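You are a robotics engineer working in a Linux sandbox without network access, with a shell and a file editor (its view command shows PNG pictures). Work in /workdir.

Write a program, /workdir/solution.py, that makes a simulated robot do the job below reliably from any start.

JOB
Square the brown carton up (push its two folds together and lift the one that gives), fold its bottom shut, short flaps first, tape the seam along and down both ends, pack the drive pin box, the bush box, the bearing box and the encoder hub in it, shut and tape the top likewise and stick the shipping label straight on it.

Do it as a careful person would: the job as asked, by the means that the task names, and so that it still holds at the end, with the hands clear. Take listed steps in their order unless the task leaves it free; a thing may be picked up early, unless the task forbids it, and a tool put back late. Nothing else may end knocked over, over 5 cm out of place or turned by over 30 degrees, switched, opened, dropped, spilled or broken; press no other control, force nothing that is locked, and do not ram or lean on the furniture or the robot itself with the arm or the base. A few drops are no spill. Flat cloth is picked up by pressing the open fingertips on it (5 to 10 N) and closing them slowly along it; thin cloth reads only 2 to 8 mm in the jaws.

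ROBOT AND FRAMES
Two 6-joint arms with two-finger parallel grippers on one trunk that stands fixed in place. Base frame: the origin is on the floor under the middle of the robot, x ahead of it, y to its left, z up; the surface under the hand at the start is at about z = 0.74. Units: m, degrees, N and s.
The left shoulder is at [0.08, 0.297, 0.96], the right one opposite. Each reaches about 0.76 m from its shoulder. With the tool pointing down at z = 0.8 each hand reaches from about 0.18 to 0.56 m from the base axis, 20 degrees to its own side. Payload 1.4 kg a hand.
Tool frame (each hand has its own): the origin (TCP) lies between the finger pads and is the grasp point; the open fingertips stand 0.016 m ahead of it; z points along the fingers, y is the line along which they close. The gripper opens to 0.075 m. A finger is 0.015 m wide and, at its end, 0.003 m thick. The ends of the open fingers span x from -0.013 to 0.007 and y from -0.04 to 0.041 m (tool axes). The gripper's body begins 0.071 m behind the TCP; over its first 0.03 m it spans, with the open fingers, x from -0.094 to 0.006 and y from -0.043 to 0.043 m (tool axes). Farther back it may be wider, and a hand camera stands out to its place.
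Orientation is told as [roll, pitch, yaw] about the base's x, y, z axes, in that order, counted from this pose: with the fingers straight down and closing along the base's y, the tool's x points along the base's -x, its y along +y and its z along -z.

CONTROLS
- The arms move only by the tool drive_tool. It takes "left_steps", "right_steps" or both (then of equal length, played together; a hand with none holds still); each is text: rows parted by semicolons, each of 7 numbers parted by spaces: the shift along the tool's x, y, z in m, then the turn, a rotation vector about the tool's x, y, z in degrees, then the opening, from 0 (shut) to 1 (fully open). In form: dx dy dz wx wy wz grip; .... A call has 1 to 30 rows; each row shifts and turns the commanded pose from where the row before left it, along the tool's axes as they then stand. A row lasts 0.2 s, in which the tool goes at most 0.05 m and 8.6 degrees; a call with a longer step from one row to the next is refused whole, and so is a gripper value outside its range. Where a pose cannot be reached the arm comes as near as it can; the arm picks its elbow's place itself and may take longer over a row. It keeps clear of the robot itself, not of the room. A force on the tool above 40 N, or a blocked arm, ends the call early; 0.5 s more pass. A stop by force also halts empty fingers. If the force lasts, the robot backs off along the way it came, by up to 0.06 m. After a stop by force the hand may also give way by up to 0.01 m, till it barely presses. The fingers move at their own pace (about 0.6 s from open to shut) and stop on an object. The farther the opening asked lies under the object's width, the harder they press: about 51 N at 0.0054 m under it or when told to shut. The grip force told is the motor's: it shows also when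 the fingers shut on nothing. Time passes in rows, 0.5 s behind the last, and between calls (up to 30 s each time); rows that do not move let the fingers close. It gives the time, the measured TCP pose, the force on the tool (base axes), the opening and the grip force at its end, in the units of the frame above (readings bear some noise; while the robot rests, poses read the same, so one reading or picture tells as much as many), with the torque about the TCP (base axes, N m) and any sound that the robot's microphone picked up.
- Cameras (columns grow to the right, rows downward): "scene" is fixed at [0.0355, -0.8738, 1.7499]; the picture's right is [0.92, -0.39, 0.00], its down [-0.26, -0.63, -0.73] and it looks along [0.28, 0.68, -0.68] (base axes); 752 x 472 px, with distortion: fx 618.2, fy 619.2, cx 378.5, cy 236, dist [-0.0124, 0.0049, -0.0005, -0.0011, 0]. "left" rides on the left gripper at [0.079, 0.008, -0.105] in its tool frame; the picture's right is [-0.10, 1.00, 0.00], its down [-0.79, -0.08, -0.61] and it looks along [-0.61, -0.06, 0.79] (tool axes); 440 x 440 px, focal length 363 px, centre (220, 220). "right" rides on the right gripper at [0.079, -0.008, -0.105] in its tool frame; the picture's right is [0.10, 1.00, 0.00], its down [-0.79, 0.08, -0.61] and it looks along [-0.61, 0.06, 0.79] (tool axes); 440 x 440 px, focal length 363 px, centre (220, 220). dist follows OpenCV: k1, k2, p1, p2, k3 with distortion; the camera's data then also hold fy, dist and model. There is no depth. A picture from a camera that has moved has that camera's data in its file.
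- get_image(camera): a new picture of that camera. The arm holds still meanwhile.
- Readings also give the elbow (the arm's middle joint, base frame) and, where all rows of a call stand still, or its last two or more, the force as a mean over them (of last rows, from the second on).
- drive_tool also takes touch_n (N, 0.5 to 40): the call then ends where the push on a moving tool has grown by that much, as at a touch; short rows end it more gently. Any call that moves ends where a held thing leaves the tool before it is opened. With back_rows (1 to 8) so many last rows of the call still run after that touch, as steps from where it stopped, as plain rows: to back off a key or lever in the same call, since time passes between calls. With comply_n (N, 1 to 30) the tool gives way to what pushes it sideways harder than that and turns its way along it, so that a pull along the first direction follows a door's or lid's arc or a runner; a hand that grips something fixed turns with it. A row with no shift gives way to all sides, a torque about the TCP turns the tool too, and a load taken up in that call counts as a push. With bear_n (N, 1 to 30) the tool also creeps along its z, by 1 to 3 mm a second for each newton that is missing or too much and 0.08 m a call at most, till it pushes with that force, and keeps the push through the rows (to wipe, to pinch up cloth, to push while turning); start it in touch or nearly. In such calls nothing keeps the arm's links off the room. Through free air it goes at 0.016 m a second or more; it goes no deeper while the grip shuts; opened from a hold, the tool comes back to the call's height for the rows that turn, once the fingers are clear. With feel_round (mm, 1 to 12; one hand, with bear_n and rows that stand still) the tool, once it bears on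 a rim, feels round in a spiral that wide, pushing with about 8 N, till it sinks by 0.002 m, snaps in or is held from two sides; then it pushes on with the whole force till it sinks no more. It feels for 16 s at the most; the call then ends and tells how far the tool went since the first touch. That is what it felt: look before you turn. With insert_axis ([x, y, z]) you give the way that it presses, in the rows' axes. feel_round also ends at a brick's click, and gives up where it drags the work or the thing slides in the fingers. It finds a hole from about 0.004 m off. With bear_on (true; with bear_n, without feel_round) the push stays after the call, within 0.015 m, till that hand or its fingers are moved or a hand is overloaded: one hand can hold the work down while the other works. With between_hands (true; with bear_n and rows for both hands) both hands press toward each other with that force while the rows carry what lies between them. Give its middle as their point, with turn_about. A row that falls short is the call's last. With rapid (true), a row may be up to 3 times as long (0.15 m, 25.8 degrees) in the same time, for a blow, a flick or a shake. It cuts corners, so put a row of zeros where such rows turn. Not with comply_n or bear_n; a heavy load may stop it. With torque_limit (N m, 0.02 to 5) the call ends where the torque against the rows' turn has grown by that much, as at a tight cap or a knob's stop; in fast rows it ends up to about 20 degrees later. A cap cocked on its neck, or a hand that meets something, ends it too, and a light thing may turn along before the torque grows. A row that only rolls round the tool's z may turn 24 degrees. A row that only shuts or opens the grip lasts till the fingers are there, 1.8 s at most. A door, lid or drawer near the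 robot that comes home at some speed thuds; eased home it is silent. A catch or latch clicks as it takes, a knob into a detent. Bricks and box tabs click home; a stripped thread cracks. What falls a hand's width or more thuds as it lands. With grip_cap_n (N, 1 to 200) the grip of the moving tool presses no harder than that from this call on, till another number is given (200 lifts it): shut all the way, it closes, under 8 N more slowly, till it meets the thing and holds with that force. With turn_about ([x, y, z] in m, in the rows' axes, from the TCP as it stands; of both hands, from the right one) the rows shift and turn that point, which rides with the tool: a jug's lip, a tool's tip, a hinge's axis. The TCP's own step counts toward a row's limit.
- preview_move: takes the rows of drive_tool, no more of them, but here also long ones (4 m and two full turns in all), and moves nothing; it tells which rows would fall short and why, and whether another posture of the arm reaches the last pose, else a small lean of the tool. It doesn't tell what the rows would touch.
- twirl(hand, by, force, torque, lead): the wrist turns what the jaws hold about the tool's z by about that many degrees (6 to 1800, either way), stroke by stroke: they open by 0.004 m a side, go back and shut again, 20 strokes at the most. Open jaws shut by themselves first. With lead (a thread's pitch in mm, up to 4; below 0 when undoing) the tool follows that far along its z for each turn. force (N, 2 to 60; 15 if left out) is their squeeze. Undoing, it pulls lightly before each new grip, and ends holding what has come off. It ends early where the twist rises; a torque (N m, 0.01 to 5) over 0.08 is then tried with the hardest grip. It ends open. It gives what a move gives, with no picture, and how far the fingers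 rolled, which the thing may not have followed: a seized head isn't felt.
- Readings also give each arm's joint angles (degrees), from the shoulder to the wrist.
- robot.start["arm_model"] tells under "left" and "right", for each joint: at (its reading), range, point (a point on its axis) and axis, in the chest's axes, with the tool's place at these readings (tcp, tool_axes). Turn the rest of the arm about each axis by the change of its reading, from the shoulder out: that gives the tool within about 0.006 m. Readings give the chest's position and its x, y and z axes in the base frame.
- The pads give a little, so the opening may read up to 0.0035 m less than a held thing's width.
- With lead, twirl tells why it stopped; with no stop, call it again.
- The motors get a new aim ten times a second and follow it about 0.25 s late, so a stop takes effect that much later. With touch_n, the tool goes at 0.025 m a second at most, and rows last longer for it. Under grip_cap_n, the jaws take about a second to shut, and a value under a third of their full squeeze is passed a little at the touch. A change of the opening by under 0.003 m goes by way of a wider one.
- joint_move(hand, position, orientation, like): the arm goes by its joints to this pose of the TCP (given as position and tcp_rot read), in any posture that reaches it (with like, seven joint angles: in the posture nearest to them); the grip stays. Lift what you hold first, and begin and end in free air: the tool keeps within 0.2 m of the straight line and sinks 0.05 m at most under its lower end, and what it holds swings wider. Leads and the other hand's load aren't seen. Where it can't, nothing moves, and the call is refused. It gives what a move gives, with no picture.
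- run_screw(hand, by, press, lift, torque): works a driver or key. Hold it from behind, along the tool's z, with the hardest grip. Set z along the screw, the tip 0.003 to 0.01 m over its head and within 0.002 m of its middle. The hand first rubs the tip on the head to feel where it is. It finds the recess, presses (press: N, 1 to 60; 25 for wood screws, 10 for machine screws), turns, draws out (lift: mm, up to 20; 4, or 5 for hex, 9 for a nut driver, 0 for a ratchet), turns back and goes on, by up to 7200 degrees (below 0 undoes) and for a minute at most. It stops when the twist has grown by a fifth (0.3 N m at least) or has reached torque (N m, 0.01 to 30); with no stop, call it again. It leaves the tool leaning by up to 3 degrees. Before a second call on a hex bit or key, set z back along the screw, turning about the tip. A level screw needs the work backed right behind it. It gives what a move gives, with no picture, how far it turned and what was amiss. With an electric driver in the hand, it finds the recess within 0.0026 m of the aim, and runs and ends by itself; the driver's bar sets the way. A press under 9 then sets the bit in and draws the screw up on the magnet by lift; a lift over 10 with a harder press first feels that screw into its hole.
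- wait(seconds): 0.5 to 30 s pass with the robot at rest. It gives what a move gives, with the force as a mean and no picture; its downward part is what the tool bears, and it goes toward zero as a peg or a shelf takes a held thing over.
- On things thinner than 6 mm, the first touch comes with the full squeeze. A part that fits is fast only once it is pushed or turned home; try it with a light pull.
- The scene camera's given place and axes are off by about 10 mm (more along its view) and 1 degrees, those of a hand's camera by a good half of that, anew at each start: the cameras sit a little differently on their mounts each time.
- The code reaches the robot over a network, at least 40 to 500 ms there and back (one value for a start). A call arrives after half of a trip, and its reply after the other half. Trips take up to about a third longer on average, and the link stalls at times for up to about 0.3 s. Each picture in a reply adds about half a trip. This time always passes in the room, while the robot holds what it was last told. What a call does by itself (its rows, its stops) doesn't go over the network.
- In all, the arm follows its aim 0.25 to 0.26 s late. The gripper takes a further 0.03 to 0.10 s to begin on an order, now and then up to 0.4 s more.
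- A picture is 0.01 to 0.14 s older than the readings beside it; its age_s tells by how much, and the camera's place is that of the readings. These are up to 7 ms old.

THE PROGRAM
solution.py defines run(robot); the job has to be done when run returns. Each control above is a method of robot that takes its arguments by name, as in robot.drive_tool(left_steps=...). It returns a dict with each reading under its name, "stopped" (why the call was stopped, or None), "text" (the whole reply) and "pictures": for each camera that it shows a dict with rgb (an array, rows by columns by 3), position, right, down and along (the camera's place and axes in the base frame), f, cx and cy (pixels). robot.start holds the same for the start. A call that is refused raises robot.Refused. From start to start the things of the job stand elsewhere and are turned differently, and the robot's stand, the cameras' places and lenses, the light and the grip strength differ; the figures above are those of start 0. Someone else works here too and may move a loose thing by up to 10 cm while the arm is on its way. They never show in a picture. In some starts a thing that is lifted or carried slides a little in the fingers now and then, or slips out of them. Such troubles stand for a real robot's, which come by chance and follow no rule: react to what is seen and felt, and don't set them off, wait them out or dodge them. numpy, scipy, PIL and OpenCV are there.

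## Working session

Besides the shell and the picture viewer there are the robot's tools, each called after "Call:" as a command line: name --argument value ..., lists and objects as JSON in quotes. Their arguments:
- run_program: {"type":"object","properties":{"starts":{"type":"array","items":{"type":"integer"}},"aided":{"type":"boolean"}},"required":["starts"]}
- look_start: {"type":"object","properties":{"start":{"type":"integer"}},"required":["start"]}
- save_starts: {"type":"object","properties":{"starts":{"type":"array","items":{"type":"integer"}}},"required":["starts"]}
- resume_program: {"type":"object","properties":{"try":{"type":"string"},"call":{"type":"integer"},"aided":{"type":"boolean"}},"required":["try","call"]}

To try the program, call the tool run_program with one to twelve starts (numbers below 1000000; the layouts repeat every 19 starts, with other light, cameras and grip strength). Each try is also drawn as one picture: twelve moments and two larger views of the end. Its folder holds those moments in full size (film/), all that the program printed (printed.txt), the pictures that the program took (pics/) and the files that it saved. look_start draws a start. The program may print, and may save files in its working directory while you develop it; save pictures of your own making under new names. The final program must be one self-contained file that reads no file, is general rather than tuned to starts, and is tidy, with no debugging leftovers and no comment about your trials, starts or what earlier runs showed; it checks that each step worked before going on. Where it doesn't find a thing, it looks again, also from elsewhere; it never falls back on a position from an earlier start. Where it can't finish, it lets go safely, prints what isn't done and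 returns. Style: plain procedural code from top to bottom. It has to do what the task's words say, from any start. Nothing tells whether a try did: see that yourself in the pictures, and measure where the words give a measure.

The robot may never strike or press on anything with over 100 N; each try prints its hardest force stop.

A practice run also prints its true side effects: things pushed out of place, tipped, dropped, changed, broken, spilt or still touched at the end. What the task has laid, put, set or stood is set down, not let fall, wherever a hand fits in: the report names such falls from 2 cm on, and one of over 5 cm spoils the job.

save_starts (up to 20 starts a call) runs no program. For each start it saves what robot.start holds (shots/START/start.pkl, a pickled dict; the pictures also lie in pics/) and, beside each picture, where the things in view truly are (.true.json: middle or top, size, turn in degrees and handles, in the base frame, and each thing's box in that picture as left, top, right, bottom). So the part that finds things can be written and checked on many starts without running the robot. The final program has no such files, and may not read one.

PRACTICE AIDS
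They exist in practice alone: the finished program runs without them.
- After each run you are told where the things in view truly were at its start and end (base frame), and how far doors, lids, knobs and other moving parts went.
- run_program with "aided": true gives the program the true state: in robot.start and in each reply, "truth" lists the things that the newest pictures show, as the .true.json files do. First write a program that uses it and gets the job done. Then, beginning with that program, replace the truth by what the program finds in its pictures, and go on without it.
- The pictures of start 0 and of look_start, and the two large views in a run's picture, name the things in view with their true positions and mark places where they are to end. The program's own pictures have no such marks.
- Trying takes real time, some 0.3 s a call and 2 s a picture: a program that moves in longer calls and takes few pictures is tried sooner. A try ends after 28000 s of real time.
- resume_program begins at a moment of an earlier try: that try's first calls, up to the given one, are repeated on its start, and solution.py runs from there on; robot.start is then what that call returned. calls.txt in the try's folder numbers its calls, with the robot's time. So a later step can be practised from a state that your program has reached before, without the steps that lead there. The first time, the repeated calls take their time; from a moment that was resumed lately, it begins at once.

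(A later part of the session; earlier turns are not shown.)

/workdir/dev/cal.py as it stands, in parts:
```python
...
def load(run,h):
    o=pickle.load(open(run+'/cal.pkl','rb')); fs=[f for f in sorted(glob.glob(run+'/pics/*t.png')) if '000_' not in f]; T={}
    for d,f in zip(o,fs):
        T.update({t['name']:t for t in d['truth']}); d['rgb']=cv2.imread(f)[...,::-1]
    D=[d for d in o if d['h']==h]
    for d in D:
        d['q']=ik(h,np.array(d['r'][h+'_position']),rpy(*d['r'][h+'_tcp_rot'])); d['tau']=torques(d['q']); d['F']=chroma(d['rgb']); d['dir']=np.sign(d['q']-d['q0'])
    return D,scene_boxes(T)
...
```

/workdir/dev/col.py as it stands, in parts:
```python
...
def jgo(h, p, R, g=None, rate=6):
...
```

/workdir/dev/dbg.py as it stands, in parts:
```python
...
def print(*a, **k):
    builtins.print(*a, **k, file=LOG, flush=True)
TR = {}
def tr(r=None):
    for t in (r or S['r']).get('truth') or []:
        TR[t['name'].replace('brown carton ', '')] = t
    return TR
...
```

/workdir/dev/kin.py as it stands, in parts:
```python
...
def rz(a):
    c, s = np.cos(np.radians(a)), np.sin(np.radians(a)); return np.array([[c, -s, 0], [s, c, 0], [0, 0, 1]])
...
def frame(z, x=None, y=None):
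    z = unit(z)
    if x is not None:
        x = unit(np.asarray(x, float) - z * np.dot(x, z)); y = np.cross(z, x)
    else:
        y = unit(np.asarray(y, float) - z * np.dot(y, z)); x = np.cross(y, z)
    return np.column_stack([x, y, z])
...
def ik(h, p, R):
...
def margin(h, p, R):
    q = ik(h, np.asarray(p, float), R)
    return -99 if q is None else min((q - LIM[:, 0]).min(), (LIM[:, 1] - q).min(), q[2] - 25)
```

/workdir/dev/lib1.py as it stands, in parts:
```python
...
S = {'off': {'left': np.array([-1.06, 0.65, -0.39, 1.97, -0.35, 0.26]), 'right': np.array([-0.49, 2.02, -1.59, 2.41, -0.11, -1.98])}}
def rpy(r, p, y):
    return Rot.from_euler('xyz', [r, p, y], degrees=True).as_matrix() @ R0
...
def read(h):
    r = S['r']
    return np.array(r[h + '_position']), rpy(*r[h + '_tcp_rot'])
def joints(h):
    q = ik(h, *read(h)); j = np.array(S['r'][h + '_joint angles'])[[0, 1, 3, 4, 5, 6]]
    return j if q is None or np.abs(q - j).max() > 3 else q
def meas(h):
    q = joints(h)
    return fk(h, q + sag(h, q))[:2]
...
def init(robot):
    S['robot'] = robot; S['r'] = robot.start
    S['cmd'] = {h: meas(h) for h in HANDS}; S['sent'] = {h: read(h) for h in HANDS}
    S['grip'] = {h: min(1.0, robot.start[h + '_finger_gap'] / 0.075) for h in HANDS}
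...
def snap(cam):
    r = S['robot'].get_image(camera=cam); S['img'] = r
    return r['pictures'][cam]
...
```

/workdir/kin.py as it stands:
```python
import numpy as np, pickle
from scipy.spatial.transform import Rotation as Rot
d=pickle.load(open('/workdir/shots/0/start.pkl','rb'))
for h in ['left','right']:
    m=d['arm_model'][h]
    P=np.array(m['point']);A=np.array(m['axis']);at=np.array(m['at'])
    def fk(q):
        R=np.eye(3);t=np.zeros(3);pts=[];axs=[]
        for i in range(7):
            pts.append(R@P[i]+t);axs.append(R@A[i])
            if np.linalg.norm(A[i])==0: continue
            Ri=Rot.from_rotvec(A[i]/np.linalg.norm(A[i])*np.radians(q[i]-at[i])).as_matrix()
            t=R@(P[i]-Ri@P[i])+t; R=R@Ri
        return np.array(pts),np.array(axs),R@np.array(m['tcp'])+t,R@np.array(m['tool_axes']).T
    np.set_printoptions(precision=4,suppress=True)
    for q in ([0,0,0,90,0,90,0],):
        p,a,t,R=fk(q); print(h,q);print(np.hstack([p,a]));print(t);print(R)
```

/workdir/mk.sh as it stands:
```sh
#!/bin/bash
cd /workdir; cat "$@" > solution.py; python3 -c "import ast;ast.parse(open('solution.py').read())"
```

View /workdir/runs/011_start16/pics/000_scene.png

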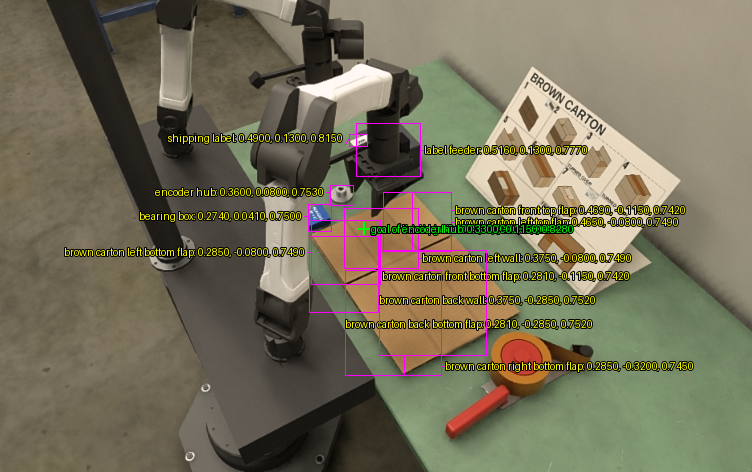

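```bash
cd /workdir; python3 -c "
import json
for t in json.load(open('shots/16/pics/000_scene.true.json')): print({k:v for k,v in t.items() if k!='box'})
" | cut -c1-330; cat runs/010_start16/log.txt | cut -c1-200 | head -70
```

```text
c t5 l [0.367 0.017 0.759] e [0 3 4] [0 0 0] F [-1  2  5] g0.000 [36 46 94 30 79 35]
c t5 r [ 0.369 -0.419  0.759] e [-3  3  5] [1 0 0] F [-1  2  5] g0.000 [-28  47  94  50  68 -29]
d t7 l [0.366 0.013 0.759] e [-1 24  1] [ 5 -1 -1] F [ 1 12 11] g0.000 [38 48 90 35 83 36]
d t7 r [ 0.371 -0.411  0.753] e [ -1 -12  -4] [-3  0  2] F [ 1 -8  2] g0.000 [-25  45  98  45  71 -27]
     wall 2 bot[lrfb] 0,0,0,? top 0,0,?,? ([0.376, -0.108, 0.744], -90.0, 1)
d t8 l [0.366 0.012 0.759] e [-1 29  1] [ 7  0 -1] F [ 1 13 13] g0.000 [38 49 88 37 84 36]
d t8 r [ 0.378 -0.41   0.768] e [  6 -21  -9] [-5 -2  2] F [ 3 -9 -2] g0.000 [-24  42  99  44  72 -26]
     wall 2 bot[lrfb] 0,0,0,? top 0,0,?,? ([0.378, -0.108, 0.748], -89.0, 2)
th15 t10 l [0.366 0.012 0.757] e [-5 33  5] [ 9  1 -1] F [ 1 14 23] g0.000 [38 50 87 38 84 36]
th15 t10 r [ 0.367 -0.409  0.803] e [  4 -20 -10] [-6 -1  1] F [ 1 -6 -1] g0.000 [-25  38  98  52  71 -27]
    0.411 wall 2 bot[lrfb] 0,0,0,? top 0,0,?,? ([0.374, -0.108, 0.758], -91.0, 6)
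th30 t12 l [0.365 0.012 0.754] e [-10  45   7] [11  2 -1] F [ 3 18 33] g0.000 [38 50 86 38 83 36]
th30 t12 r [ 0.37  -0.401  0.845] e [  4 -20  -9] [-6 -1  2] F [ 0 -6 -1] g0.000 [-25  34  94  60  69 -27]
    0.412 wall 2 bot[lrfb] 0,0,0,? top 0,0,?,? ([0.375, -0.106, 0.77], -91.0, 12)
     wall 2 bot[lrfb] 0,0,0,? top 0,?,0,0 ([0.375, -0.106, 0.77], -91.0, 12)
th45 t13 l [0.367 0.011 0.757] e [-11  53  -3] [14  1  0] F [ 4 20 26] g0.000 [37 49 89 35 80 36]
th45 t13 r [ 0.37  -0.397  0.863] e [  4 -25 -12] [-7 -1  1] F [ 1 -8  1] g0.000 [-25  32  93  63  68 -27]
    0.409 wall 2 bot[lrfb] 0,0,0,? top 0,?,0,0 ([0.375, -0.105, 0.775], -91.0, 14)
th60 t15 l [0.367 0.007 0.763] e [-10  59 -32] [18  0  0] F [ 1 15 -6] g0.000 [36 46 94 29 77 36]
th60 t15 r [ 0.376 -0.393  0.879] e [  9 -37 -16] [-10  -3   3] F [  1 -17   3] g0.000 [-24  31  91  65  68 -28]
    0.404 wall 2 bot[lrfb] 0,0,0,0 top 0,?,0,0 ([0.376, -0.107, 0.781], -89.0, 17)
     wall 2 bot[lrfb] 0,0,0,0 top 0,?,0,0 ([0.376, -0.108, 0.781], -89.0, 17)
th75 t16 l [0.362 0.009 0.789] e [-13  69 -52] [22  1  1] F [ 2 19 -8] g0.000 [ 34  40 100  26  72  37]
th75 t16 r [ 0.377 -0.393  0.885] e [ 14 -55 -24] [-15  -5   4] F [  4 -24   5] g0.000 [-23  28  92  64  70 -28]
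    0.4 wall 2 bot[lrfb] 0,0,0,0 top 0,?,0,0 ([0.372, -0.106, 0.8], -88.0, 14)
th90 t18 l [0.36  0.002 0.815] e [-15  76 -57] [23  2  1] F [-1 30 -9] g0.000 [35 38 96 32 72 38]
th90 t18 r [ 0.383 -0.399  0.89 ] e [ 21 -76 -30] [-21  -7   7] F [  3 -30   5] g0.000 [-21  26  94  61  74 -28]
    0.396 wall 2 bot[lrfb] 0,0,0,0 top 0,?,0,0 ([0.373, -0.112, 0.82], -87.0, 11)
     wall 2 bot[lrfb] 0,0,0,0 top 0,?,0,0 ([0.372, -0.112, 0.82], -87.0, 11)
th105 t19 l [0.353 0.001 0.835] e [-23  93 -62] [27  4  1] F [-4 35 -8] g0.000 [37 38 91 42 75 39]
th105 t19 r [ 0.392 -0.397  0.894] e [ 30 -93 -33] [-26  -9   7] F [  4 -35   4] g0.000 [-18  23  95  58  78 -27]
    0.392 wall 2 bot[lrfb] 0,0,0,0 top 0,?,0,0 ([0.37, -0.112, 0.834], -85.0, 9)
  >> ['stops so far: 1', 'stopped in row 3 (right hand): the arm was blocked (hand on something outside); the commanded pose is now the measured one']
th120 t20 l [0.347 0.006 0.842] e [0 0 0] [0 0 0] F [ 1  2 -2] g0.000 [37 38 88 47 77 40]
th120 t20 r [ 0.4   -0.404  0.896] e [0 0 0] [0 0 0] F [-3 -2 -1] g0.000 [-18  22  95  55  81 -26]
    0.407 wall 11 bot[lrfb] 0,0,0,0 top 0,?,0,0 ([0.369, -0.115, 0.834], -83.0, 4)
     wall 10 bot[lrfb] 0,0,0,0 top 0,?,?,0 ([0.368, -0.115, 0.834], -83.0, 5)
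  >> ['stops so far: 1']
th135 t24 l [ 0.37  -0.099  0.906] e [ 0  8 -7] [1 0 0] F [ 1  3 -1] g0.000 [40 36 88 24 59 48]
th135 t24 r [ 0.368 -0.296  0.922] e [-2 -3  1] [-1 -1  1] F [ 1 -5  1] g0.000 [-14  24  95  70  56 -18]
    0.182 wall 135 bot[lrfb] 0,0,0,0 top 0,?,?,0 ([0.377, -0.202, 0.817], -91.0, 39)
  >> ['stops so far: 1']
th145 t25 l [ 0.369 -0.101  0.909] e [ -1  28 -20] [7 0 1] F [-3 18 -3] g0.000 [41 37 81 32 63 48]
th145 t25 r [ 0.366 -0.292  0.917] e [ -6 -17  -3] [-4  0  3] F [  2 -16   8] g0.000 [-12  24  96  68  58 -16]
    0.175 wall 135 bot[lrfb] 0,0,0,0 top 0,?,?,0 ([0.378, -0.2, 0.818], -91.0, 40)
     wall 135 bot[lrfb] 0,0,0,0 top 0,0,?,? ([0.378, -0.2, 0.818], -91.0, 40)
  >> ['stops so far: 1']
th130 t30 l [ 0.37  -0.107  0.897] e [-2 14 -6] [3 0 1] F [-4 10 -1] g0.000 [42 40 80 32 63 48]
th130 t30 r [ 0.371 -0.3    0.917] e [ -3 -12  -6] [-4  0  2] F [-2 -7  0] g0.000 [-14  25  94  69  59 -17]
    0.178 wall 135 bot[lrfb] 0,0,0,0 top 1,0,?,? ([0.381, -0.212, 0.813], -89.0, 36)
  >> ['stops so far: 1']
th115 t32 l [ 0.374 -0.094  0.859] e [ 3 -2  3] [-1 -1  1] F [0 1 0] g0.000 [40 40 90 19 61 47]
th115 t32 r [ 0.369 -0.303  0.931] e [-3  6  4] [2 1 0] F [-2  0  0] g0.000 [-16  26  92  73  54 -19]
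    0.205 wall 125 bot[lrfb] 0,0,?,0 top 1,0,?,0 ([0.379, -0.214, 0.794], -91.0, 26)
  >> ['stops so far: 1']
th100 t34 l [ 0.373 -0.074  0.801] e [ 5 -4  4] [-1 -1  1] F [-1  1  1] g0.000 [38 45 97  8 60 45]
th100 t34 r [ 0.368 -0.32   0.929] e [-4 12 10] [ 4  1 -1] F [-1  2  4] g0.000 [-20  29  90  77  52 -23]
    0.264 wall 104 bot[lrfb] 0,0,?,0 top 1,0,?,0 ([0.378, -0.204, 0.764], -91.0, 11)
  >> ['stops so far: 1']
th90 t35 l [ 0.372 -0.067  0.77 ] e [ 5 -5  2] [-1 -1  0] F [0 2 1] g0.000 [37 48 99  3 59 44]
th90 t35 r [ 0.368 -0.329  0.927] e [-5 16 13] [ 5  2 -2] F [-2  2  6] g0.000 [-22  30  89  78  52 -24]
    0.291 wall 93 bot[lrfb] 0,0,?,0 top 1,0,?,0 ([0.378, -0.201, 0.747], -91.0, 3)
  >> ['stops so far: 1']
th80 t36 l [ 0.371 -0.064  0.757] e [  5 -11   9] [-3  0  0] F [-1  3  5] g0.000 [ 36  51 100   0  57  44]
th80 t36 r [ 0.368 -0.335  0.926] e [-6 20 17] [ 6  2 -2] F [-1  2  7] g0.000 [-23  32  87  80  51 -26]
    0.306 wall 88 bot[lrfb] 0,0,?,0 top 1,0,?,0 ([0.378, -0.201, 0.742], -91.0, 0)
  >> ['stops so far: 1']
th70 t38 l [ 0.374 -0.055  0.756] e [  8 -21  13] [-6 -1  0] F [ 3 -4  2] g0.000 [ 34  50 102  -5  54  43]
th70 t38 r [ 0.368 -0.346  0.924] e [-6 26 24] [ 9  3 -4] F [ 0  0 14] g0.000 [-25  34  85  82  50 -28]
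    0.321 wall 84 bot[lrfb] 0,0,?,0 top 1,0,?,0 ([0.378, -0.201, 0.742], -91.0, 0)Traceback (most recent call last):
  File "<string>", line 3, in <module>
    for t in json.load(open('shots/16/pics/000_scene.true.json')): print({k:v for k,v in t.items() if k!='box'})
                                                                                         ^^^^^^^
AttributeError: 'str' object has no attribute 'items'
```

```bash
cd /workdir; python3 -c "
import json
d=json.load(open('shots/16/pics/000_scene.true.json'))
print(d.keys())
for k,v in d.items():
    if isinstance(v,list):
        for t in v: print({k:v for k,v in t.items() if k!='box'})
    else: print(k,v)
" | cut -c1-330; tail -30 runs/010_start16/printed.txt | cut -c1-300
```

```text
dict_keys(['time_s', 'things'])
time_s 0.0
{'name': 'brown carton', 'centre': [0.375, -0.115, 0.742], 'size': [0.24, 0.101, 0.004], 'yaw': -90.0, 'tilt': 0, 'foot_top_z': [0.74, 0.743]}
{'name': 'drive pin box', 'centre': [0.316, 0.285, 0.755], 'size': [0.075, 0.042, 0.03], 'yaw': 128.0, 'tilt': 0, 'foot_top_z': [0.74, 0.77]}
{'name': 'brown carton inside', 'top': [0.33, -0.115, 0.828], 'size': [0.228, 0.158], 'yaw': -90.0}
{'name': 'bush box', 'centre': [0.241, 0.154, 0.755], 'size': [0.075, 0.05, 0.03], 'yaw': -159.0, 'tilt': 0, 'foot_top_z': [0.74, 0.77]}
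{'name': 'bearing box', 'centre': [0.274, 0.041, 0.75], 'size': [0.052, 0.052, 0.02], 'yaw': -92.0, 'tilt': 0, 'foot_top_z': [0.74, 0.76]}
{'name': 'encoder hub', 'centre': [0.36, 0.08, 0.753], 'size': [0.054, 0.054, 0.026], 'yaw': -90.0, 'tilt': 0, 'foot_top_z': [0.74, 0.766]}
{'name': 'shipping label', 'centre': [0.49, 0.13, 0.815], 'size': [0.076, 0.114, 0.0], 'yaw': -90.0, 'tilt': 0, 'foot_top_z': [0.814, 0.816]}
{'name': 'brown carton front bottom flap', 'centre': [0.281, -0.115, 0.742], 'handles': [[0.246, -0.076, 0.742]], 'moves': 'turns', 'axis': [0.0, 1.0, 0.0], 'pivot': [0.324, -0.115, 0.742], 'now': 0.0, 'shut_open': [90.0, 0.0]}
{'name': 'brown carton left bottom flap', 'centre': [0.285, -0.08, 0.749], 'handles': [[0.25, -0.107, 0.75]], 'moves': 'turns', 'axis': [0.0, -1.0, 0.03], 'pivot': [0.328, -0.08, 0.749], 'now': 0.0, 'shut_open': [90.0, 0.0]}
{'name': 'brown carton left wall', 'centre': [0.375, -0.08, 0.749], 'moves': 'turns', 'axis': [-1.0, 0.0, 0.0], 'pivot': [0.375, -0.165, 0.75], 'now': 2.0, 'shut_open': [90.0, 0.0]}
{'name': 'brown carton back bottom flap', 'centre': [0.281, -0.285, 0.752], 'handles': [[0.246, -0.324, 0.752]], 'moves': 'turns', 'axis': [0.0, -1.0, 0.0], 'pivot': [0.324, -0.285, 0.752], 'now': 0.0, 'shut_open': [90.0, 0.0]}
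{'name': 'brown carton back wall', 'centre': [0.375, -0.285, 0.752], 'moves': 'turns', 'axis': [-1.0, 0.0, 0.0], 'pivot': [0.375, -0.405, 0.75], 'now': 178.0, 'shut_open': [90.0, 0.0]}
{'name': 'brown carton left top flap', 'centre': [0.465, -0.08, 0.749], 'handles': [[0.5, -0.08, 0.749]], 'moves': 'turns', 'axis': [0.0, 1.0, -0.03], 'pivot': [0.422, -0.08, 0.749], 'now': 0.0, 'shut_open': [90.0, 0.0]}
{'name': 'brown carton front top flap', 'centre': [0.469, -0.115, 0.742], 'handles': [[0.504, -0.115, 0.742]], 'moves': 'turns', 'axis': [0.0, -1.0, 0.0], 'pivot': [0.426, -0.115, 0.742], 'now': 0.0, 'shut_open': [90.0, 0.0]}
{'name': 'label feeder', 'centre': [0.516, 0.13, 0.777], 'size': [0.12, 0.118, 0.075], 'yaw': -90.0, 'tilt': 0, 'foot_top_z': [0.74, 0.815]}
{'name': 'brown carton right bottom flap', 'centre': [0.285, -0.32, 0.745], 'handles': [[0.25, -0.293, 0.744]], 'moves': 'turns', 'axis': [0.0, 1.0, -0.03], 'pivot': [0.328, -0.32, 0.745], 'now': -0.0, 'shut_open': [90.0, 0.0]}
```

```bash
cd /workdir; python3 - <<'P'
import cv2
im=cv2.imread('shots/16/pics/000_scene.png')
a=cv2.resize(im[60:300,455:690],None,fx=4,fy=4,interpolation=cv2.INTER_CUBIC)
b=cv2.resize(im[310:450,435:605],None,fx=5,fy=5,interpolation=cv2.INTER_CUBIC)
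cv2.imwrite('v/a.png',a); cv2.imwrite('v/b.png',b)
P
ls v pics | head -80
```

```text
pics:

v:
a.png
b.png
c.png
cal_16_left.png
cal_16_right.png
cal_35_left.png
cal_35_right.png
```

View /workdir/v/a.png

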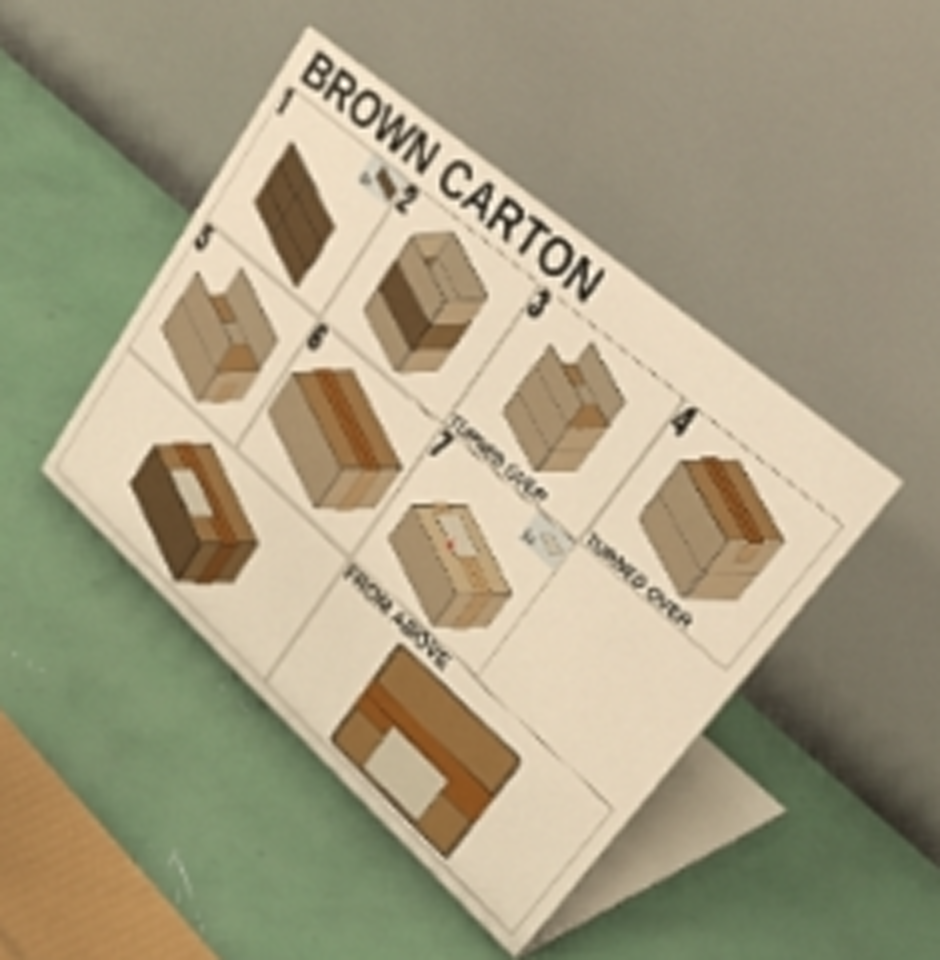

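View /workdir/v/b.png

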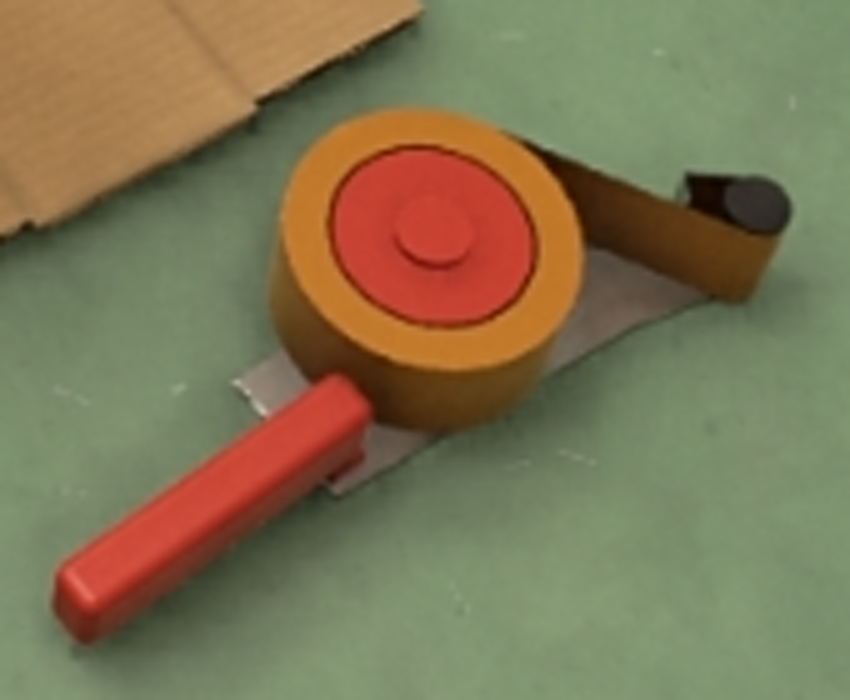

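```bash
cd /workdir; cat rect.py; ls runs/00[3-7]*/pics | head -90 | tr '\n' ' '; cat > dev/e6.py <<'E'
def cam_pose(h, pos, along, up):
    c = S['robot'].start['pictures'][h]; p, R = (np.array(S['robot'].start[h + '_position']), rpy(*S['robot'].start[h + '_tcp_rot']))
    Rc = R.T @ np.column_stack([c['right'], c['down'], c['along']]); pc = R.T @ (np.array(c['position']) - p)
    W = frame(along, y=-np.array(up, float)); Q = W @ Rc.T
    return np.array(pos) - Q @ pc, Q
def run(robot):
    init(robot); tr(); out=[]
    for pos, tgt, up in [([0.30,-0.50,1.03],[0.42,-0.52,0.77],[1,0,0]), ([0.40,-0.52,1.0],[0.47,-0.52,0.77],[1,0,0]),([0.45,-0.53,0.95],[0.51,-0.53,0.77],[1,0,0]),([0.25,-0.54,1.0],[0.35,-0.53,0.77],[1,0,0]),
                         ([0.45,-0.40,0.95],[0.51,-0.53,0.77],[1,0,1]),([0.36,-0.64,0.95],[0.48,-0.53,0.77],[1,0,1]),([0.25,-0.66,0.95],[0.34,-0.53,0.77],[1,0,1])]:
        p,R=cam_pose('right',pos,np.subtract(tgt,pos),up)
        print(p, ik('right',p,R), margin('right',p,R))
        if margin('right',p,R)<4: continue
        jgo('right',p,R); S['r']=robot.wait(seconds=0.5)
        c=snap('right'); tr(S['img']); out.append(dict(cam=c,read=read('right'),meas=meas('right'),q=joints('right')))
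    print(TR.get('red tape gun'))
    pickle.dump(out,open('gun.pkl','wb'))
E
sed -i "s/ex = \[l for l in S\['r'\]\['text'\].split('\\\\n') if not l.startswith(('left_', /ex = [l for l in S['r']['text'].split('\\\\n') if not l.startswith(('stops so far', 'left_', /" dev/lib1.py; grep -n "stops so far" dev/lib1.py | cut -c1-80; ./mk.sh dev/lib1.py dev/kin.py dev/col.py dev/dbg.py dev/e6.py
```

```text
import cv2,numpy as np,sys
# rectify leaflet from several starts
im=cv2.imread('shots/17/pics/000_scene.png')
im2=cv2.imread('shots/14/pics/000_scene.png')
a=im[0:300,390:730]; b=im2[0:330,440:752]
a=cv2.resize(a,None,fx=3,fy=3,interpolation=cv2.INTER_CUBIC)
cv2.imwrite('v/a.png',a)
runs/003_start16/pics: 000_left.json 000_left.png 000_right.json 000_right.png 000_scene.json 000_scene.png 007_right.json 007_right.png 009_right.json 009_right.png 011_right.json 011_right.png 013_right.json 013_right.png 017_right.json 017_right.png 018_left.json 018_left.png 021_right.json 021_right.png 022_left.json 022_left.png 023_scene.json 023_scene.png  runs/004_start16/pics: 000_left.json 000_left.png 000_right.json 000_right.png 000_scene.json 000_scene.png 006_right.json 006_right.png 007_left.json 007_left.png 008_scene.json 008_scene.png 010_right.json 010_right.png 013_scene.json 013_scene.png 017_scene.json 017_scene.png 020_scene.json 020_scene.png 024_scene.json 024_scene.png 026_scene.json 026_scene.png  runs/005_start17/pics: 000_left.json 000_left.png 000_right.json 000_right.png 000_scene.json 000_scene.png  runs/006_start17/pics: 000_left.json 000_left.png 000_right.json 000_right.png 000_scene.json 000_scene.png 006_scene.json 006_scene.png 009_scene.json 009_scene.png 013_scene.json 013_scene.png 018_scene.json 018_scene.png 022_scene.json 022_scene.png 025_scene.json 025_scene.png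  runs/007_start16/pics: 000_left.json 000_left.png 000_right.json 000_right.png 000_scene.json 000_scene.png 006_scene.json 006_scene.png 008_right.json 55:        ex = [l for l in S['r']['text'].split('\n') if not l.startswith(('sto
```

Call:
run_program --starts '[16]' --aided true

```text
start 16: the program ran to its end; ended at 7 s after 3 calls; force stops 0; side effects: none; picture: runs/012_start16/film.png
truly, at the start (base frame, m): brown carton middle [0.375, -0.115, 0.742], turned -90.0 degrees; drive pin box middle [0.316, 0.285, 0.755], turned 128.0 degrees; brown carton inside top [0.33, -0.115, 0.828], turned -90.0 degrees; bush box middle [0.241, 0.154, 0.755], turned -159.0 degrees; bearing box middle [0.274, 0.041, 0.75], turned -92.0 degrees; encoder hub middle [0.36, 0.08, 0.753], turned -90.0 degrees; shipping label middle [0.49, 0.13, 0.815], turned -90.0 degrees; brown carton front bottom flap middle [0.281, -0.115, 0.742], turned to 0.0 degrees (shut 90.0, open 0.0); brown carton left bottom flap middle [0.285, -0.08, 0.749], turned to 0.0 degrees (shut 90.0, open 0.0); brown carton left wall middle [0.375, -0.08, 0.749], turned to 2.0 degrees (shut 90.0, open 0.0); brown carton back bottom flap middle [0.281, -0.285, 0.752], turned to 0.0 degrees (shut 90.0, open 0.0); brown carton back wall middle [0.375, -0.285, 0.752], turned to 178.0 degrees (shut 90.0, open 0.0); brown carton left top flap middle [0.465, -0.08, 0.749], turned to 0.0 degrees (shut 90.0, open 0.0); brown carton front top flap middle [0.469, -0.115, 0.742], turned to 0.0 degrees (shut 90.0, open 0.0); label feeder middle [0.516, 0.13, 0.777], turned -90.0 degrees; brown carton right bottom flap middle [0.285, -0.32, 0.745], turned to -0.0 degrees (shut 90.0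, open 0.0)
truly, at the end (base frame, m): brown carton middle [0.375, -0.115, 0.742], turned -90.0 degrees; drive pin box middle [0.316, 0.285, 0.755], turned 128.0 degrees; brown carton inside top [0.33, -0.115, 0.828], turned -90.0 degrees; bush box middle [0.241, 0.154, 0.755], turned -159.0 degrees; bearing box middle [0.274, 0.041, 0.75], turned -92.0 degrees; encoder hub middle [0.36, 0.08, 0.753], turned -90.0 degrees; shipping label middle [0.49, 0.13, 0.815], turned -90.0 degrees; red tape gun middle [0.394, -0.513, 0.769], turned 5.0 degrees; label feeder middle [0.516, 0.13, 0.777], turned -90.0 degrees; brown carton right wall middle [0.375, -0.32, 0.745], turned to 2.0 degrees (shut 90.0, open 0.0); brown carton left bottom flap middle [0.285, -0.08, 0.749], turned to 0.0 degrees (shut 90.0, open 0.0); brown carton left wall middle [0.375, -0.08, 0.749], turned to 2.0 degrees (shut 90.0, open 0.0); brown carton back bottom flap middle [0.281, -0.285, 0.752], turned to 0.0 degrees (shut 90.0, open 0.0); brown carton back wall middle [0.375, -0.285, 0.752], turned to 178.0 degrees (shut 90.0, open 0.0); brown carton right top flap middle [0.465, -0.32, 0.745], turned to -0.0 degrees (shut 90.0, open 0.0); brown carton front bottom flap middle [0.281, -0.115, 0.742], turned to 0.0 degrees (shut 90.0, open 0.0)
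truly, parts that move: brown carton front bottom flap turns from 90 (shut) to 0 (open) degrees: 0 at the start, 0 to 0 on the way, 0 at the end; brown carton left bottom flap turns from 90 (shut) to 0 (open) degrees: 0 at the start, 0 to 0 on the way, 0 at the end; brown carton left wall turns from 90 (shut) to 0 (open) degrees: 2 at the start, 2 to 2 on the way, 2 at the end; brown carton back bottom flap turns from 90 (shut) to 0 (open) degrees: 0 at the start, 0 to 0 on the way, 0 at the end; brown carton back wall turns from 90 (shut) to 0 (open) degrees: 178 at the start, 178 to 178 on the way, 178 at the end; brown carton left top flap turns from 90 (shut) to 0 (open) degrees: 0 at the start, 0 to 0 on the way, 0 at the end; brown carton front top flap turns from 90 (shut) to 0 (open) degrees: 0 at the start, 0 to 0 on the way, 0 at the end; brown carton right bottom flap turns from 90 (shut) to 0 (open) degrees: -0 at the start, -0 to -0 on the way, -0 at the end
```

```bash
cd /workdir; ./L; python3 - <<'P'
exec(open('dev/lib1.py').read()); exec(open('dev/kin.py').read())
s=pickle.load(open('shots/16/start.pkl','rb'))
c=s['pictures']['right']; print({k:v for k,v in c.items() if k!='rgb'})
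p,R=np.array(s['right_position']),rpy(*s['right_tcp_rot'])
print(R.T@np.column_stack([c['right'],c['down'],c['along']]))
P
```

```text
[ 0.3562 -0.5099  0.9118] [-57.6129   9.5156 155.4074 -32.5003  43.1767 146.9769] -28.97691777058938
[ 0.4396 -0.5208  0.8748] [-44.708   23.114  139.1895 -27.3591  55.0106 155.8304] -37.83043377540861
[ 0.4929 -0.5308  0.8259] [-39.9435  40.6579 128.512  -37.9966  57.8    160.6261] -42.62611672705793
[ 0.3036 -0.5356  0.8803] [-71.7574  16.9061 149.9877 -14.7783  33.0109 130.7087] -12.708679507154812
[ 0.4851 -0.4752  0.8483] [-16.1988  45.2493 144.6038 -78.2746 110.8787 166.3944] -48.39443370322954
[ 0.4263 -0.5811  0.8532] [-58.8109  49.9181 110.5639  -6.0948  14.6701 141.5148] -23.51477294964704
[ 0.3008 -0.5892  0.8518] [-76.7234  61.1857  87.7292  80.7298  24.8936  67.6827] 7.270162579726019
{'name': 'red tape gun', 'centre': [0.394, -0.513, 0.769], 'size': [0.307, 0.125, 0.058], 'yaw': 5.0, 'tilt': 0, 'foot_top_z': [0.74, 0.798], 'handles': [[0.302, -0.538, 0.769]]}
{'position': array([ 0.226 , -0.1463,  1.0605]), 'right': array([-0.1067,  0.9943,  0.0099]), 'down': array([0.7855, 0.0783, 0.6138]), 'along': array([ 0.6095,  0.0733, -0.7893]), 'f': 363.0, 'cx': 220.0, 'cy': 220.0, 'age_s': 0.118}
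[[ 0.098  -0.7872 -0.6087]
 [ 0.9952  0.0779  0.0597]
 [ 0.0004 -0.6116  0.791 ]]
```

```bash
cd /workdir; sed -i 's/W = frame(along, y=-np.array(up, float))/W = frame(along, y=np.array(up, float))/' dev/e6.py; python3 - <<'P'
exec(open('dev/lib1.py').read()); exec(open('dev/kin.py').read())
class Rb: start=pickle.load(open('shots/16/start.pkl','rb'))
S['robot']=Rb
exec(open('dev/e6.py').read())
for pos, tgt, up in [([0.33,-0.50,1.05],[0.42,-0.52,0.77],[1,0,0]), ([0.40,-0.52,1.02],[0.47,-0.52,0.77],[1,0,0]),([0.45,-0.53,0.97],[0.51,-0.53,0.77],[1,0,0]),([0.27,-0.54,1.02],[0.35,-0.53,0.77],[1,0,0]),
                         ([0.45,-0.40,0.95],[0.51,-0.53,0.77],[1,0,1]),([0.36,-0.64,0.95],[0.48,-0.53,0.77],[1,0,1]),([0.25,-0.66,0.95],[0.34,-0.53,0.77],[1,0,1])]:
        p,R=cam_pose('right',pos,np.subtract(tgt,pos),up)
        print(p, ik('right',p,R), margin('right',p,R))
P
sed -i 's/\[0.30,-0.50,1.03\]/[0.33,-0.50,1.05]/; s/\[0.40,-0.52,1.0\]/[0.40,-0.52,1.02]/; s/\[0.45,-0.53,0.95\]/[0.45,-0.53,0.97]/; s/\[0.25,-0.54,1.0\]/[0.27,-0.54,1.02]/' dev/e6.py;  ./mk.sh dev/lib1.py dev/kin.py dev/col.py dev/dbg.py dev/e6.py
```

```text
[ 0.3687 -0.5081  0.9248] [-26.4684  50.2349  51.6398  94.4996 102.2159 -18.3526] -6.499627844218523
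[ 0.434  -0.5192  0.8932] None -99
[ 0.4863 -0.5292  0.8439] None -99
[ 0.3086 -0.5342  0.8947] [-35.1689  42.6694  72.0513  83.0611  99.5444 -28.4427] 4.938899210529499
[ 0.4833 -0.4732  0.8463] None -99
[ 0.4235 -0.5799  0.8521] None -99
[ 0.2978 -0.5883  0.8509] [-46.2574  54.7137  59.2767  89.218   85.4984 -67.8211] -1.2180462076576362
```

```bash
cd /workdir; cat > dev/view.py <<'E'
def mount(h):
    s = S['robot'].start; c = s['pictures'][h]; p, R = np.array(s[h + '_position']), rpy(*s[h + '_tcp_rot'])
    return R.T @ (np.array(c['position']) - p), R.T @ np.column_stack([c['right'], c['down'], c['along']])
def cam_pose(h, pos, tgt):
    pc, Rc = mount(h); best = (-99, None)
    for a in range(0, 360, 15):
        Q = frame(np.subtract(tgt, pos), y=[1, 0, 0.3]) @ rz(a) @ Rc.T; p = np.array(pos) - Q @ pc
        m = min(margin(h, p, Q), 20)
        if m > best[0]: best = (m, (p, Q))
    return best[1] if best[0] > 5 else None
def shot(h, out):
    c = snap(h); tr(S['img']); pc, Rc = mount(h); p, R = meas(h)
    x = {'right': [-8.4, 1.1, 4.4], 'left': [-6.4, 0.4, 14.6]}[h]
    W = R @ Rc; c = dict(c, position=p + R @ (pc + np.array(x) / 1000), right=W[:, 0], down=W[:, 1], along=W[:, 2])
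    out.append(dict(cam=c, meas=(p, R), truth=S['img'].get('truth'))); pickle.dump(out, open('shots.pkl', 'wb'))
E
cat > dev/e6.py <<'E'
def run(robot):
    init(robot); tr(); out=[]
    for pos, tgt in [([0.33,-0.50,1.05],[0.40,-0.52,0.77]), ([0.40,-0.52,1.0],[0.47,-0.52,0.77]),([0.48,-0.53,0.97],[0.51,-0.53,0.77]),([0.30,-0.54,1.0],[0.33,-0.53,0.77]),
                         ([0.45,-0.40,0.95],[0.51,-0.53,0.77]),([0.36,-0.64,0.95],[0.48,-0.53,0.77]),([0.25,-0.66,0.95],[0.34,-0.53,0.77]),([0.36,-0.38,0.93],[0.50,-0.52,0.77])]:
        t=cam_pose('right',pos,tgt)
        if t is None: print('no',pos); continue
        print(t[0],ik('right',*t))
        jgo('right',t[0]+[0,0,0.0],t[1]); S['r']=robot.wait(seconds=0.5); shot('right',out)
E
./mk.sh dev/lib1.py dev/kin.py dev/col.py dev/dbg.py dev/view.py dev/e6.py; python3 - <<'P'
exec(open('dev/lib1.py').read()); exec(open('dev/kin.py').read()); exec(open('dev/view.py').read())
class Rb: start=pickle.load(open('shots/16/start.pkl','rb'))
S['robot']=Rb
print(pickle.load(open('dev/cal.pkl','rb')))
for pos, tgt in [([0.33,-0.50,1.05],[0.40,-0.52,0.77]), ([0.40,-0.52,1.0],[0.47,-0.52,0.77]),([0.48,-0.53,0.97],[0.51,-0.53,0.77]),([0.30,-0.54,1.0],[0.33,-0.53,0.77]),
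                         ([0.45,-0.40,0.95],[0.51,-0.53,0.77]),([0.36,-0.64,0.95],[0.48,-0.53,0.77]),([0.25,-0.66,0.95],[0.34,-0.53,0.77]),([0.36,-0.38,0.93],[0.50,-0.52,0.77])]:
    t=cam_pose('right',pos,tgt); print(None if t is None else (t[0],ik('right',*t)))
P
```

```text
{('16', 'right'): array([-0.4873,  2.0211, -1.5922,  2.4105, -0.1065, -1.9774, -2.1159,  1.9978,  3.2701, -0.4808, -0.3912, -0.5642,  0.    , -0.0747,  0.0483,  0.5926, -1.0877,
        0.0198,  0.    ,  0.1995, -0.7145, -0.0642, -0.1927,  0.2976, -0.2464, -0.114 ,  0.0243, -0.0689,  0.1299, -0.0918]), ('16', 'left'): array([-1.0621,  0.6514, -0.3925,  1.9653, -0.3526,  0.26  , -5.4417,  0.6945, 14.0448,  0.1739,  0.6423,  0.1911,  0.    , -0.0153, -0.0007,  0.5365, -1.1042,
       -0.0007,  0.    ,  0.2306, -0.7078, -0.0939,  0.1598,  0.1968, -0.1614, -0.094 , -0.0227, -0.026 , -0.0778, -0.0577]), ('35', 'right'): array([ -0.7854,   1.4044,  -0.4847,   1.2244,   0.308 ,  -1.4701, -14.5835,   4.6806,  10.8469,  -0.2146,   0.0594,  -0.6518,   0.    ,  -0.0847,   0.07  ,
         0.4403,  -1.2779,   0.0064,   0.    ,   0.186 ,  -0.7083,  -0.0245,  -0.5108,   0.2321,  -0.0804,   0.0296,   0.0121,   0.0055,  -0.1145,  -0.0385]), ('35', 'left'): array([-1.2495,  0.4759, -0.3529,  1.8633, -0.5902, -0.3478, -3.4481,  1.6433,  3.5526,  0.4183,  0.6816, -0.3643,  0.    , -0.0373,  0.049 ,  0.4289, -1.1341,
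        0.0016,  0.    ,  0.2969, -0.7075, -0.0425,  0.1833,  0.209 , -0.0368, -0.0483, -0.0547, -0.1327,  0.0224, -0.0579])}
(array([ 0.3631, -0.5082,  0.9232]), array([-56.9719,  31.3365,  95.2123,  63.1618,  47.4792,  60.6599]))
(array([ 0.4396, -0.5192,  0.8748]), array([-50.0927,  48.187 ,  81.0037,  56.841 ,  42.18  ,  67.6976]))
(array([ 0.5009, -0.5292,  0.8404]), array([-44.2539,  64.4255,  54.729 ,  66.1671,  47.7456,  76.7657]))
(array([ 0.3185, -0.5339,  0.8702]), array([-66.0679,  36.699 , 101.7884,  58.3939,  47.8635,  66.2158]))
(array([ 0.4849, -0.4729,  0.8465]), array([-28.7827,  45.805 ,  71.8418,  55.715 ,  83.8836,  53.8983]))
(array([ 0.4241, -0.5814,  0.8515]), array([-33.6136,  28.0566, 103.156 ,  27.751 ,  86.2387, -95.3369]))
(array([ 0.2979, -0.589 ,  0.8505]), array([-45.0963,  32.2984,  92.7255,  60.3379,  87.0932, -88.9365]))
(array([ 0.4312, -0.4518,  0.8463]), array([ -9.3792,  41.3781,  84.7956,  51.9749, 124.1971,   6.547 ]))
```

```bash
cd /workdir; sed -i "s/\[-8.4, 1.1, 4.4\]/[-2.1, 2.0, 3.3]/; s/\[-6.4, 0.4, 14.6\]/[-5.4, 0.7, 14.0]/; s/W = R @ Rc; c = dict/W = R @ Rc @ Rot.from_rotvec(np.radians({'right': [-.48, -.39, -.56], 'left': [.17, .64, .19]}[h])).as_matrix(); c = dict/" dev/view.py; ./mk.sh dev/lib1.py dev/kin.py dev/col.py dev/dbg.py dev/view.py dev/e6.py
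```

```text
(no output)
```

Call:
run_program --starts '[16]' --aided true

```text
start 16: the program ran to its end; ended at 36 s after 24 calls; force stops 0; side effects: none; picture: runs/013_start16/film.png
truly, at the start (base frame, m): brown carton middle [0.375, -0.115, 0.742], turned -90.0 degrees; drive pin box middle [0.316, 0.285, 0.755], turned 128.0 degrees; brown carton inside top [0.33, -0.115, 0.828], turned -90.0 degrees; bush box middle [0.241, 0.154, 0.755], turned -159.0 degrees; bearing box middle [0.274, 0.041, 0.75], turned -92.0 degrees; encoder hub middle [0.36, 0.08, 0.753], turned -90.0 degrees; shipping label middle [0.49, 0.13, 0.815], turned -90.0 degrees; brown carton front bottom flap middle [0.281, -0.115, 0.742], turned to 0.0 degrees (shut 90.0, open 0.0); brown carton left bottom flap middle [0.285, -0.08, 0.749], turned to 0.0 degrees (shut 90.0, open 0.0); brown carton left wall middle [0.375, -0.08, 0.749], turned to 2.0 degrees (shut 90.0, open 0.0); brown carton back bottom flap middle [0.281, -0.285, 0.752], turned to 0.0 degrees (shut 90.0, open 0.0); brown carton back wall middle [0.375, -0.285, 0.752], turned to 178.0 degrees (shut 90.0, open 0.0); brown carton left top flap middle [0.465, -0.08, 0.749], turned to 0.0 degrees (shut 90.0, open 0.0); brown carton front top flap middle [0.469, -0.115, 0.742], turned to 0.0 degrees (shut 90.0, open 0.0); label feeder middle [0.516, 0.13, 0.777], turned -90.0 degrees; brown carton right bottom flap middle [0.285, -0.32, 0.745], turned to -0.0 degrees (shut 90.0, open 0.0)
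truly, at the end (base frame, m): brown carton middle [0.375, -0.115, 0.742], turned -90.0 degrees; drive pin box middle [0.316, 0.285, 0.755], turned 128.0 degrees; bush box middle [0.241, 0.154, 0.755], turned -159.0 degrees; bearing box middle [0.274, 0.041, 0.75], turned -92.0 degrees; encoder hub middle [0.36, 0.08, 0.753], turned -90.0 degrees; shipping label middle [0.49, 0.13, 0.815], turned -90.0 degrees; red tape gun middle [0.394, -0.513, 0.769], turned 5.0 degrees; brown carton right top flap middle [0.465, -0.32, 0.745], turned to -0.0 degrees (shut 90.0, open 0.0); brown carton right wall middle [0.375, -0.32, 0.745], turned to 2.0 degrees (shut 90.0, open 0.0); brown carton back top flap middle [0.469, -0.285, 0.752], turned to 0.0 degrees (shut 90.0, open 0.0); brown carton back wall middle [0.375, -0.285, 0.752], turned to 178.0 degrees (shut 90.0, open 0.0); brown carton right bottom flap middle [0.285, -0.32, 0.745], turned to -0.0 degrees (shut 90.0, open 0.0); brown carton back bottom flap middle [0.281, -0.285, 0.752], turned to 0.0 degrees (shut 90.0, open 0.0); label feeder middle [0.516, 0.13, 0.777], turned -90.0 degrees; brown carton left bottom flap middle [0.285, -0.08, 0.749], turned to 0.0 degrees (shut 90.0, open 0.0); brown carton left wall middle [0.375, -0.08, 0.749], turned to 2.0 degrees (shut 90.0, open 0.0)
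truly, parts that move: brown carton front bottom flap turns from 90 (shut) to 0 (open) degrees: 0 at the start, 0 to 0 on the way, 0 at the end; brown carton left bottom flap turns from 90 (shut) to 0 (open) degrees: 0 at the start, 0 to 0 on the way, 0 at the end; brown carton left wall turns from 90 (shut) to 0 (open) degrees: 2 at the start, 2 to 2 on the way, 2 at the end; brown carton back bottom flap turns from 90 (shut) to 0 (open) degrees: 0 at the start, 0 to 0 on the way, 0 at the end; brown carton back wall turns from 90 (shut) to 0 (open) degrees: 178 at the start, 178 to 178 on the way, 178 at the end; brown carton left top flap turns from 90 (shut) to 0 (open) degrees: 0 at the start, 0 to 0 on the way, 0 at the end; brown carton front top flap turns from 90 (shut) to 0 (open) degrees: 0 at the start, 0 to 0 on the way, 0 at the end; brown carton right bottom flap turns from 90 (shut) to 0 (open) degrees: -0 at the start, -0 to -0 on the way, -0 at the end
```

```bash
cd /workdir; ./L; ./M 4 1 '1,8p'
```

```text
[ 0.3631 -0.5082  0.9232] [-56.9719  31.3365  95.2123  63.1618  47.4792  60.6599]
[ 0.4396 -0.5192  0.8748] [-50.0927  48.187   81.0037  56.841   42.18    67.6976]
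[ 0.5009 -0.5292  0.8404] [-44.2539  64.4255  54.729   66.1671  47.7456  76.7657]
[ 0.3185 -0.5339  0.8702] [-66.0679  36.699  101.7884  58.3939  47.8635  66.2158]
[ 0.4849 -0.4729  0.8465] [-28.7827  45.805   71.8418  55.715   83.8836  53.8983]
[ 0.4241 -0.5814  0.8515] [-33.6136  28.0566 103.156   27.751   86.2387 -95.3369]
[ 0.2979 -0.589   0.8505] [-45.0963  32.2984  92.7255  60.3379  87.0932 -88.9365]
[ 0.4312 -0.4518  0.8463] [ -9.3792  41.3781  84.7956  51.9749 124.1971   6.547 ]
```

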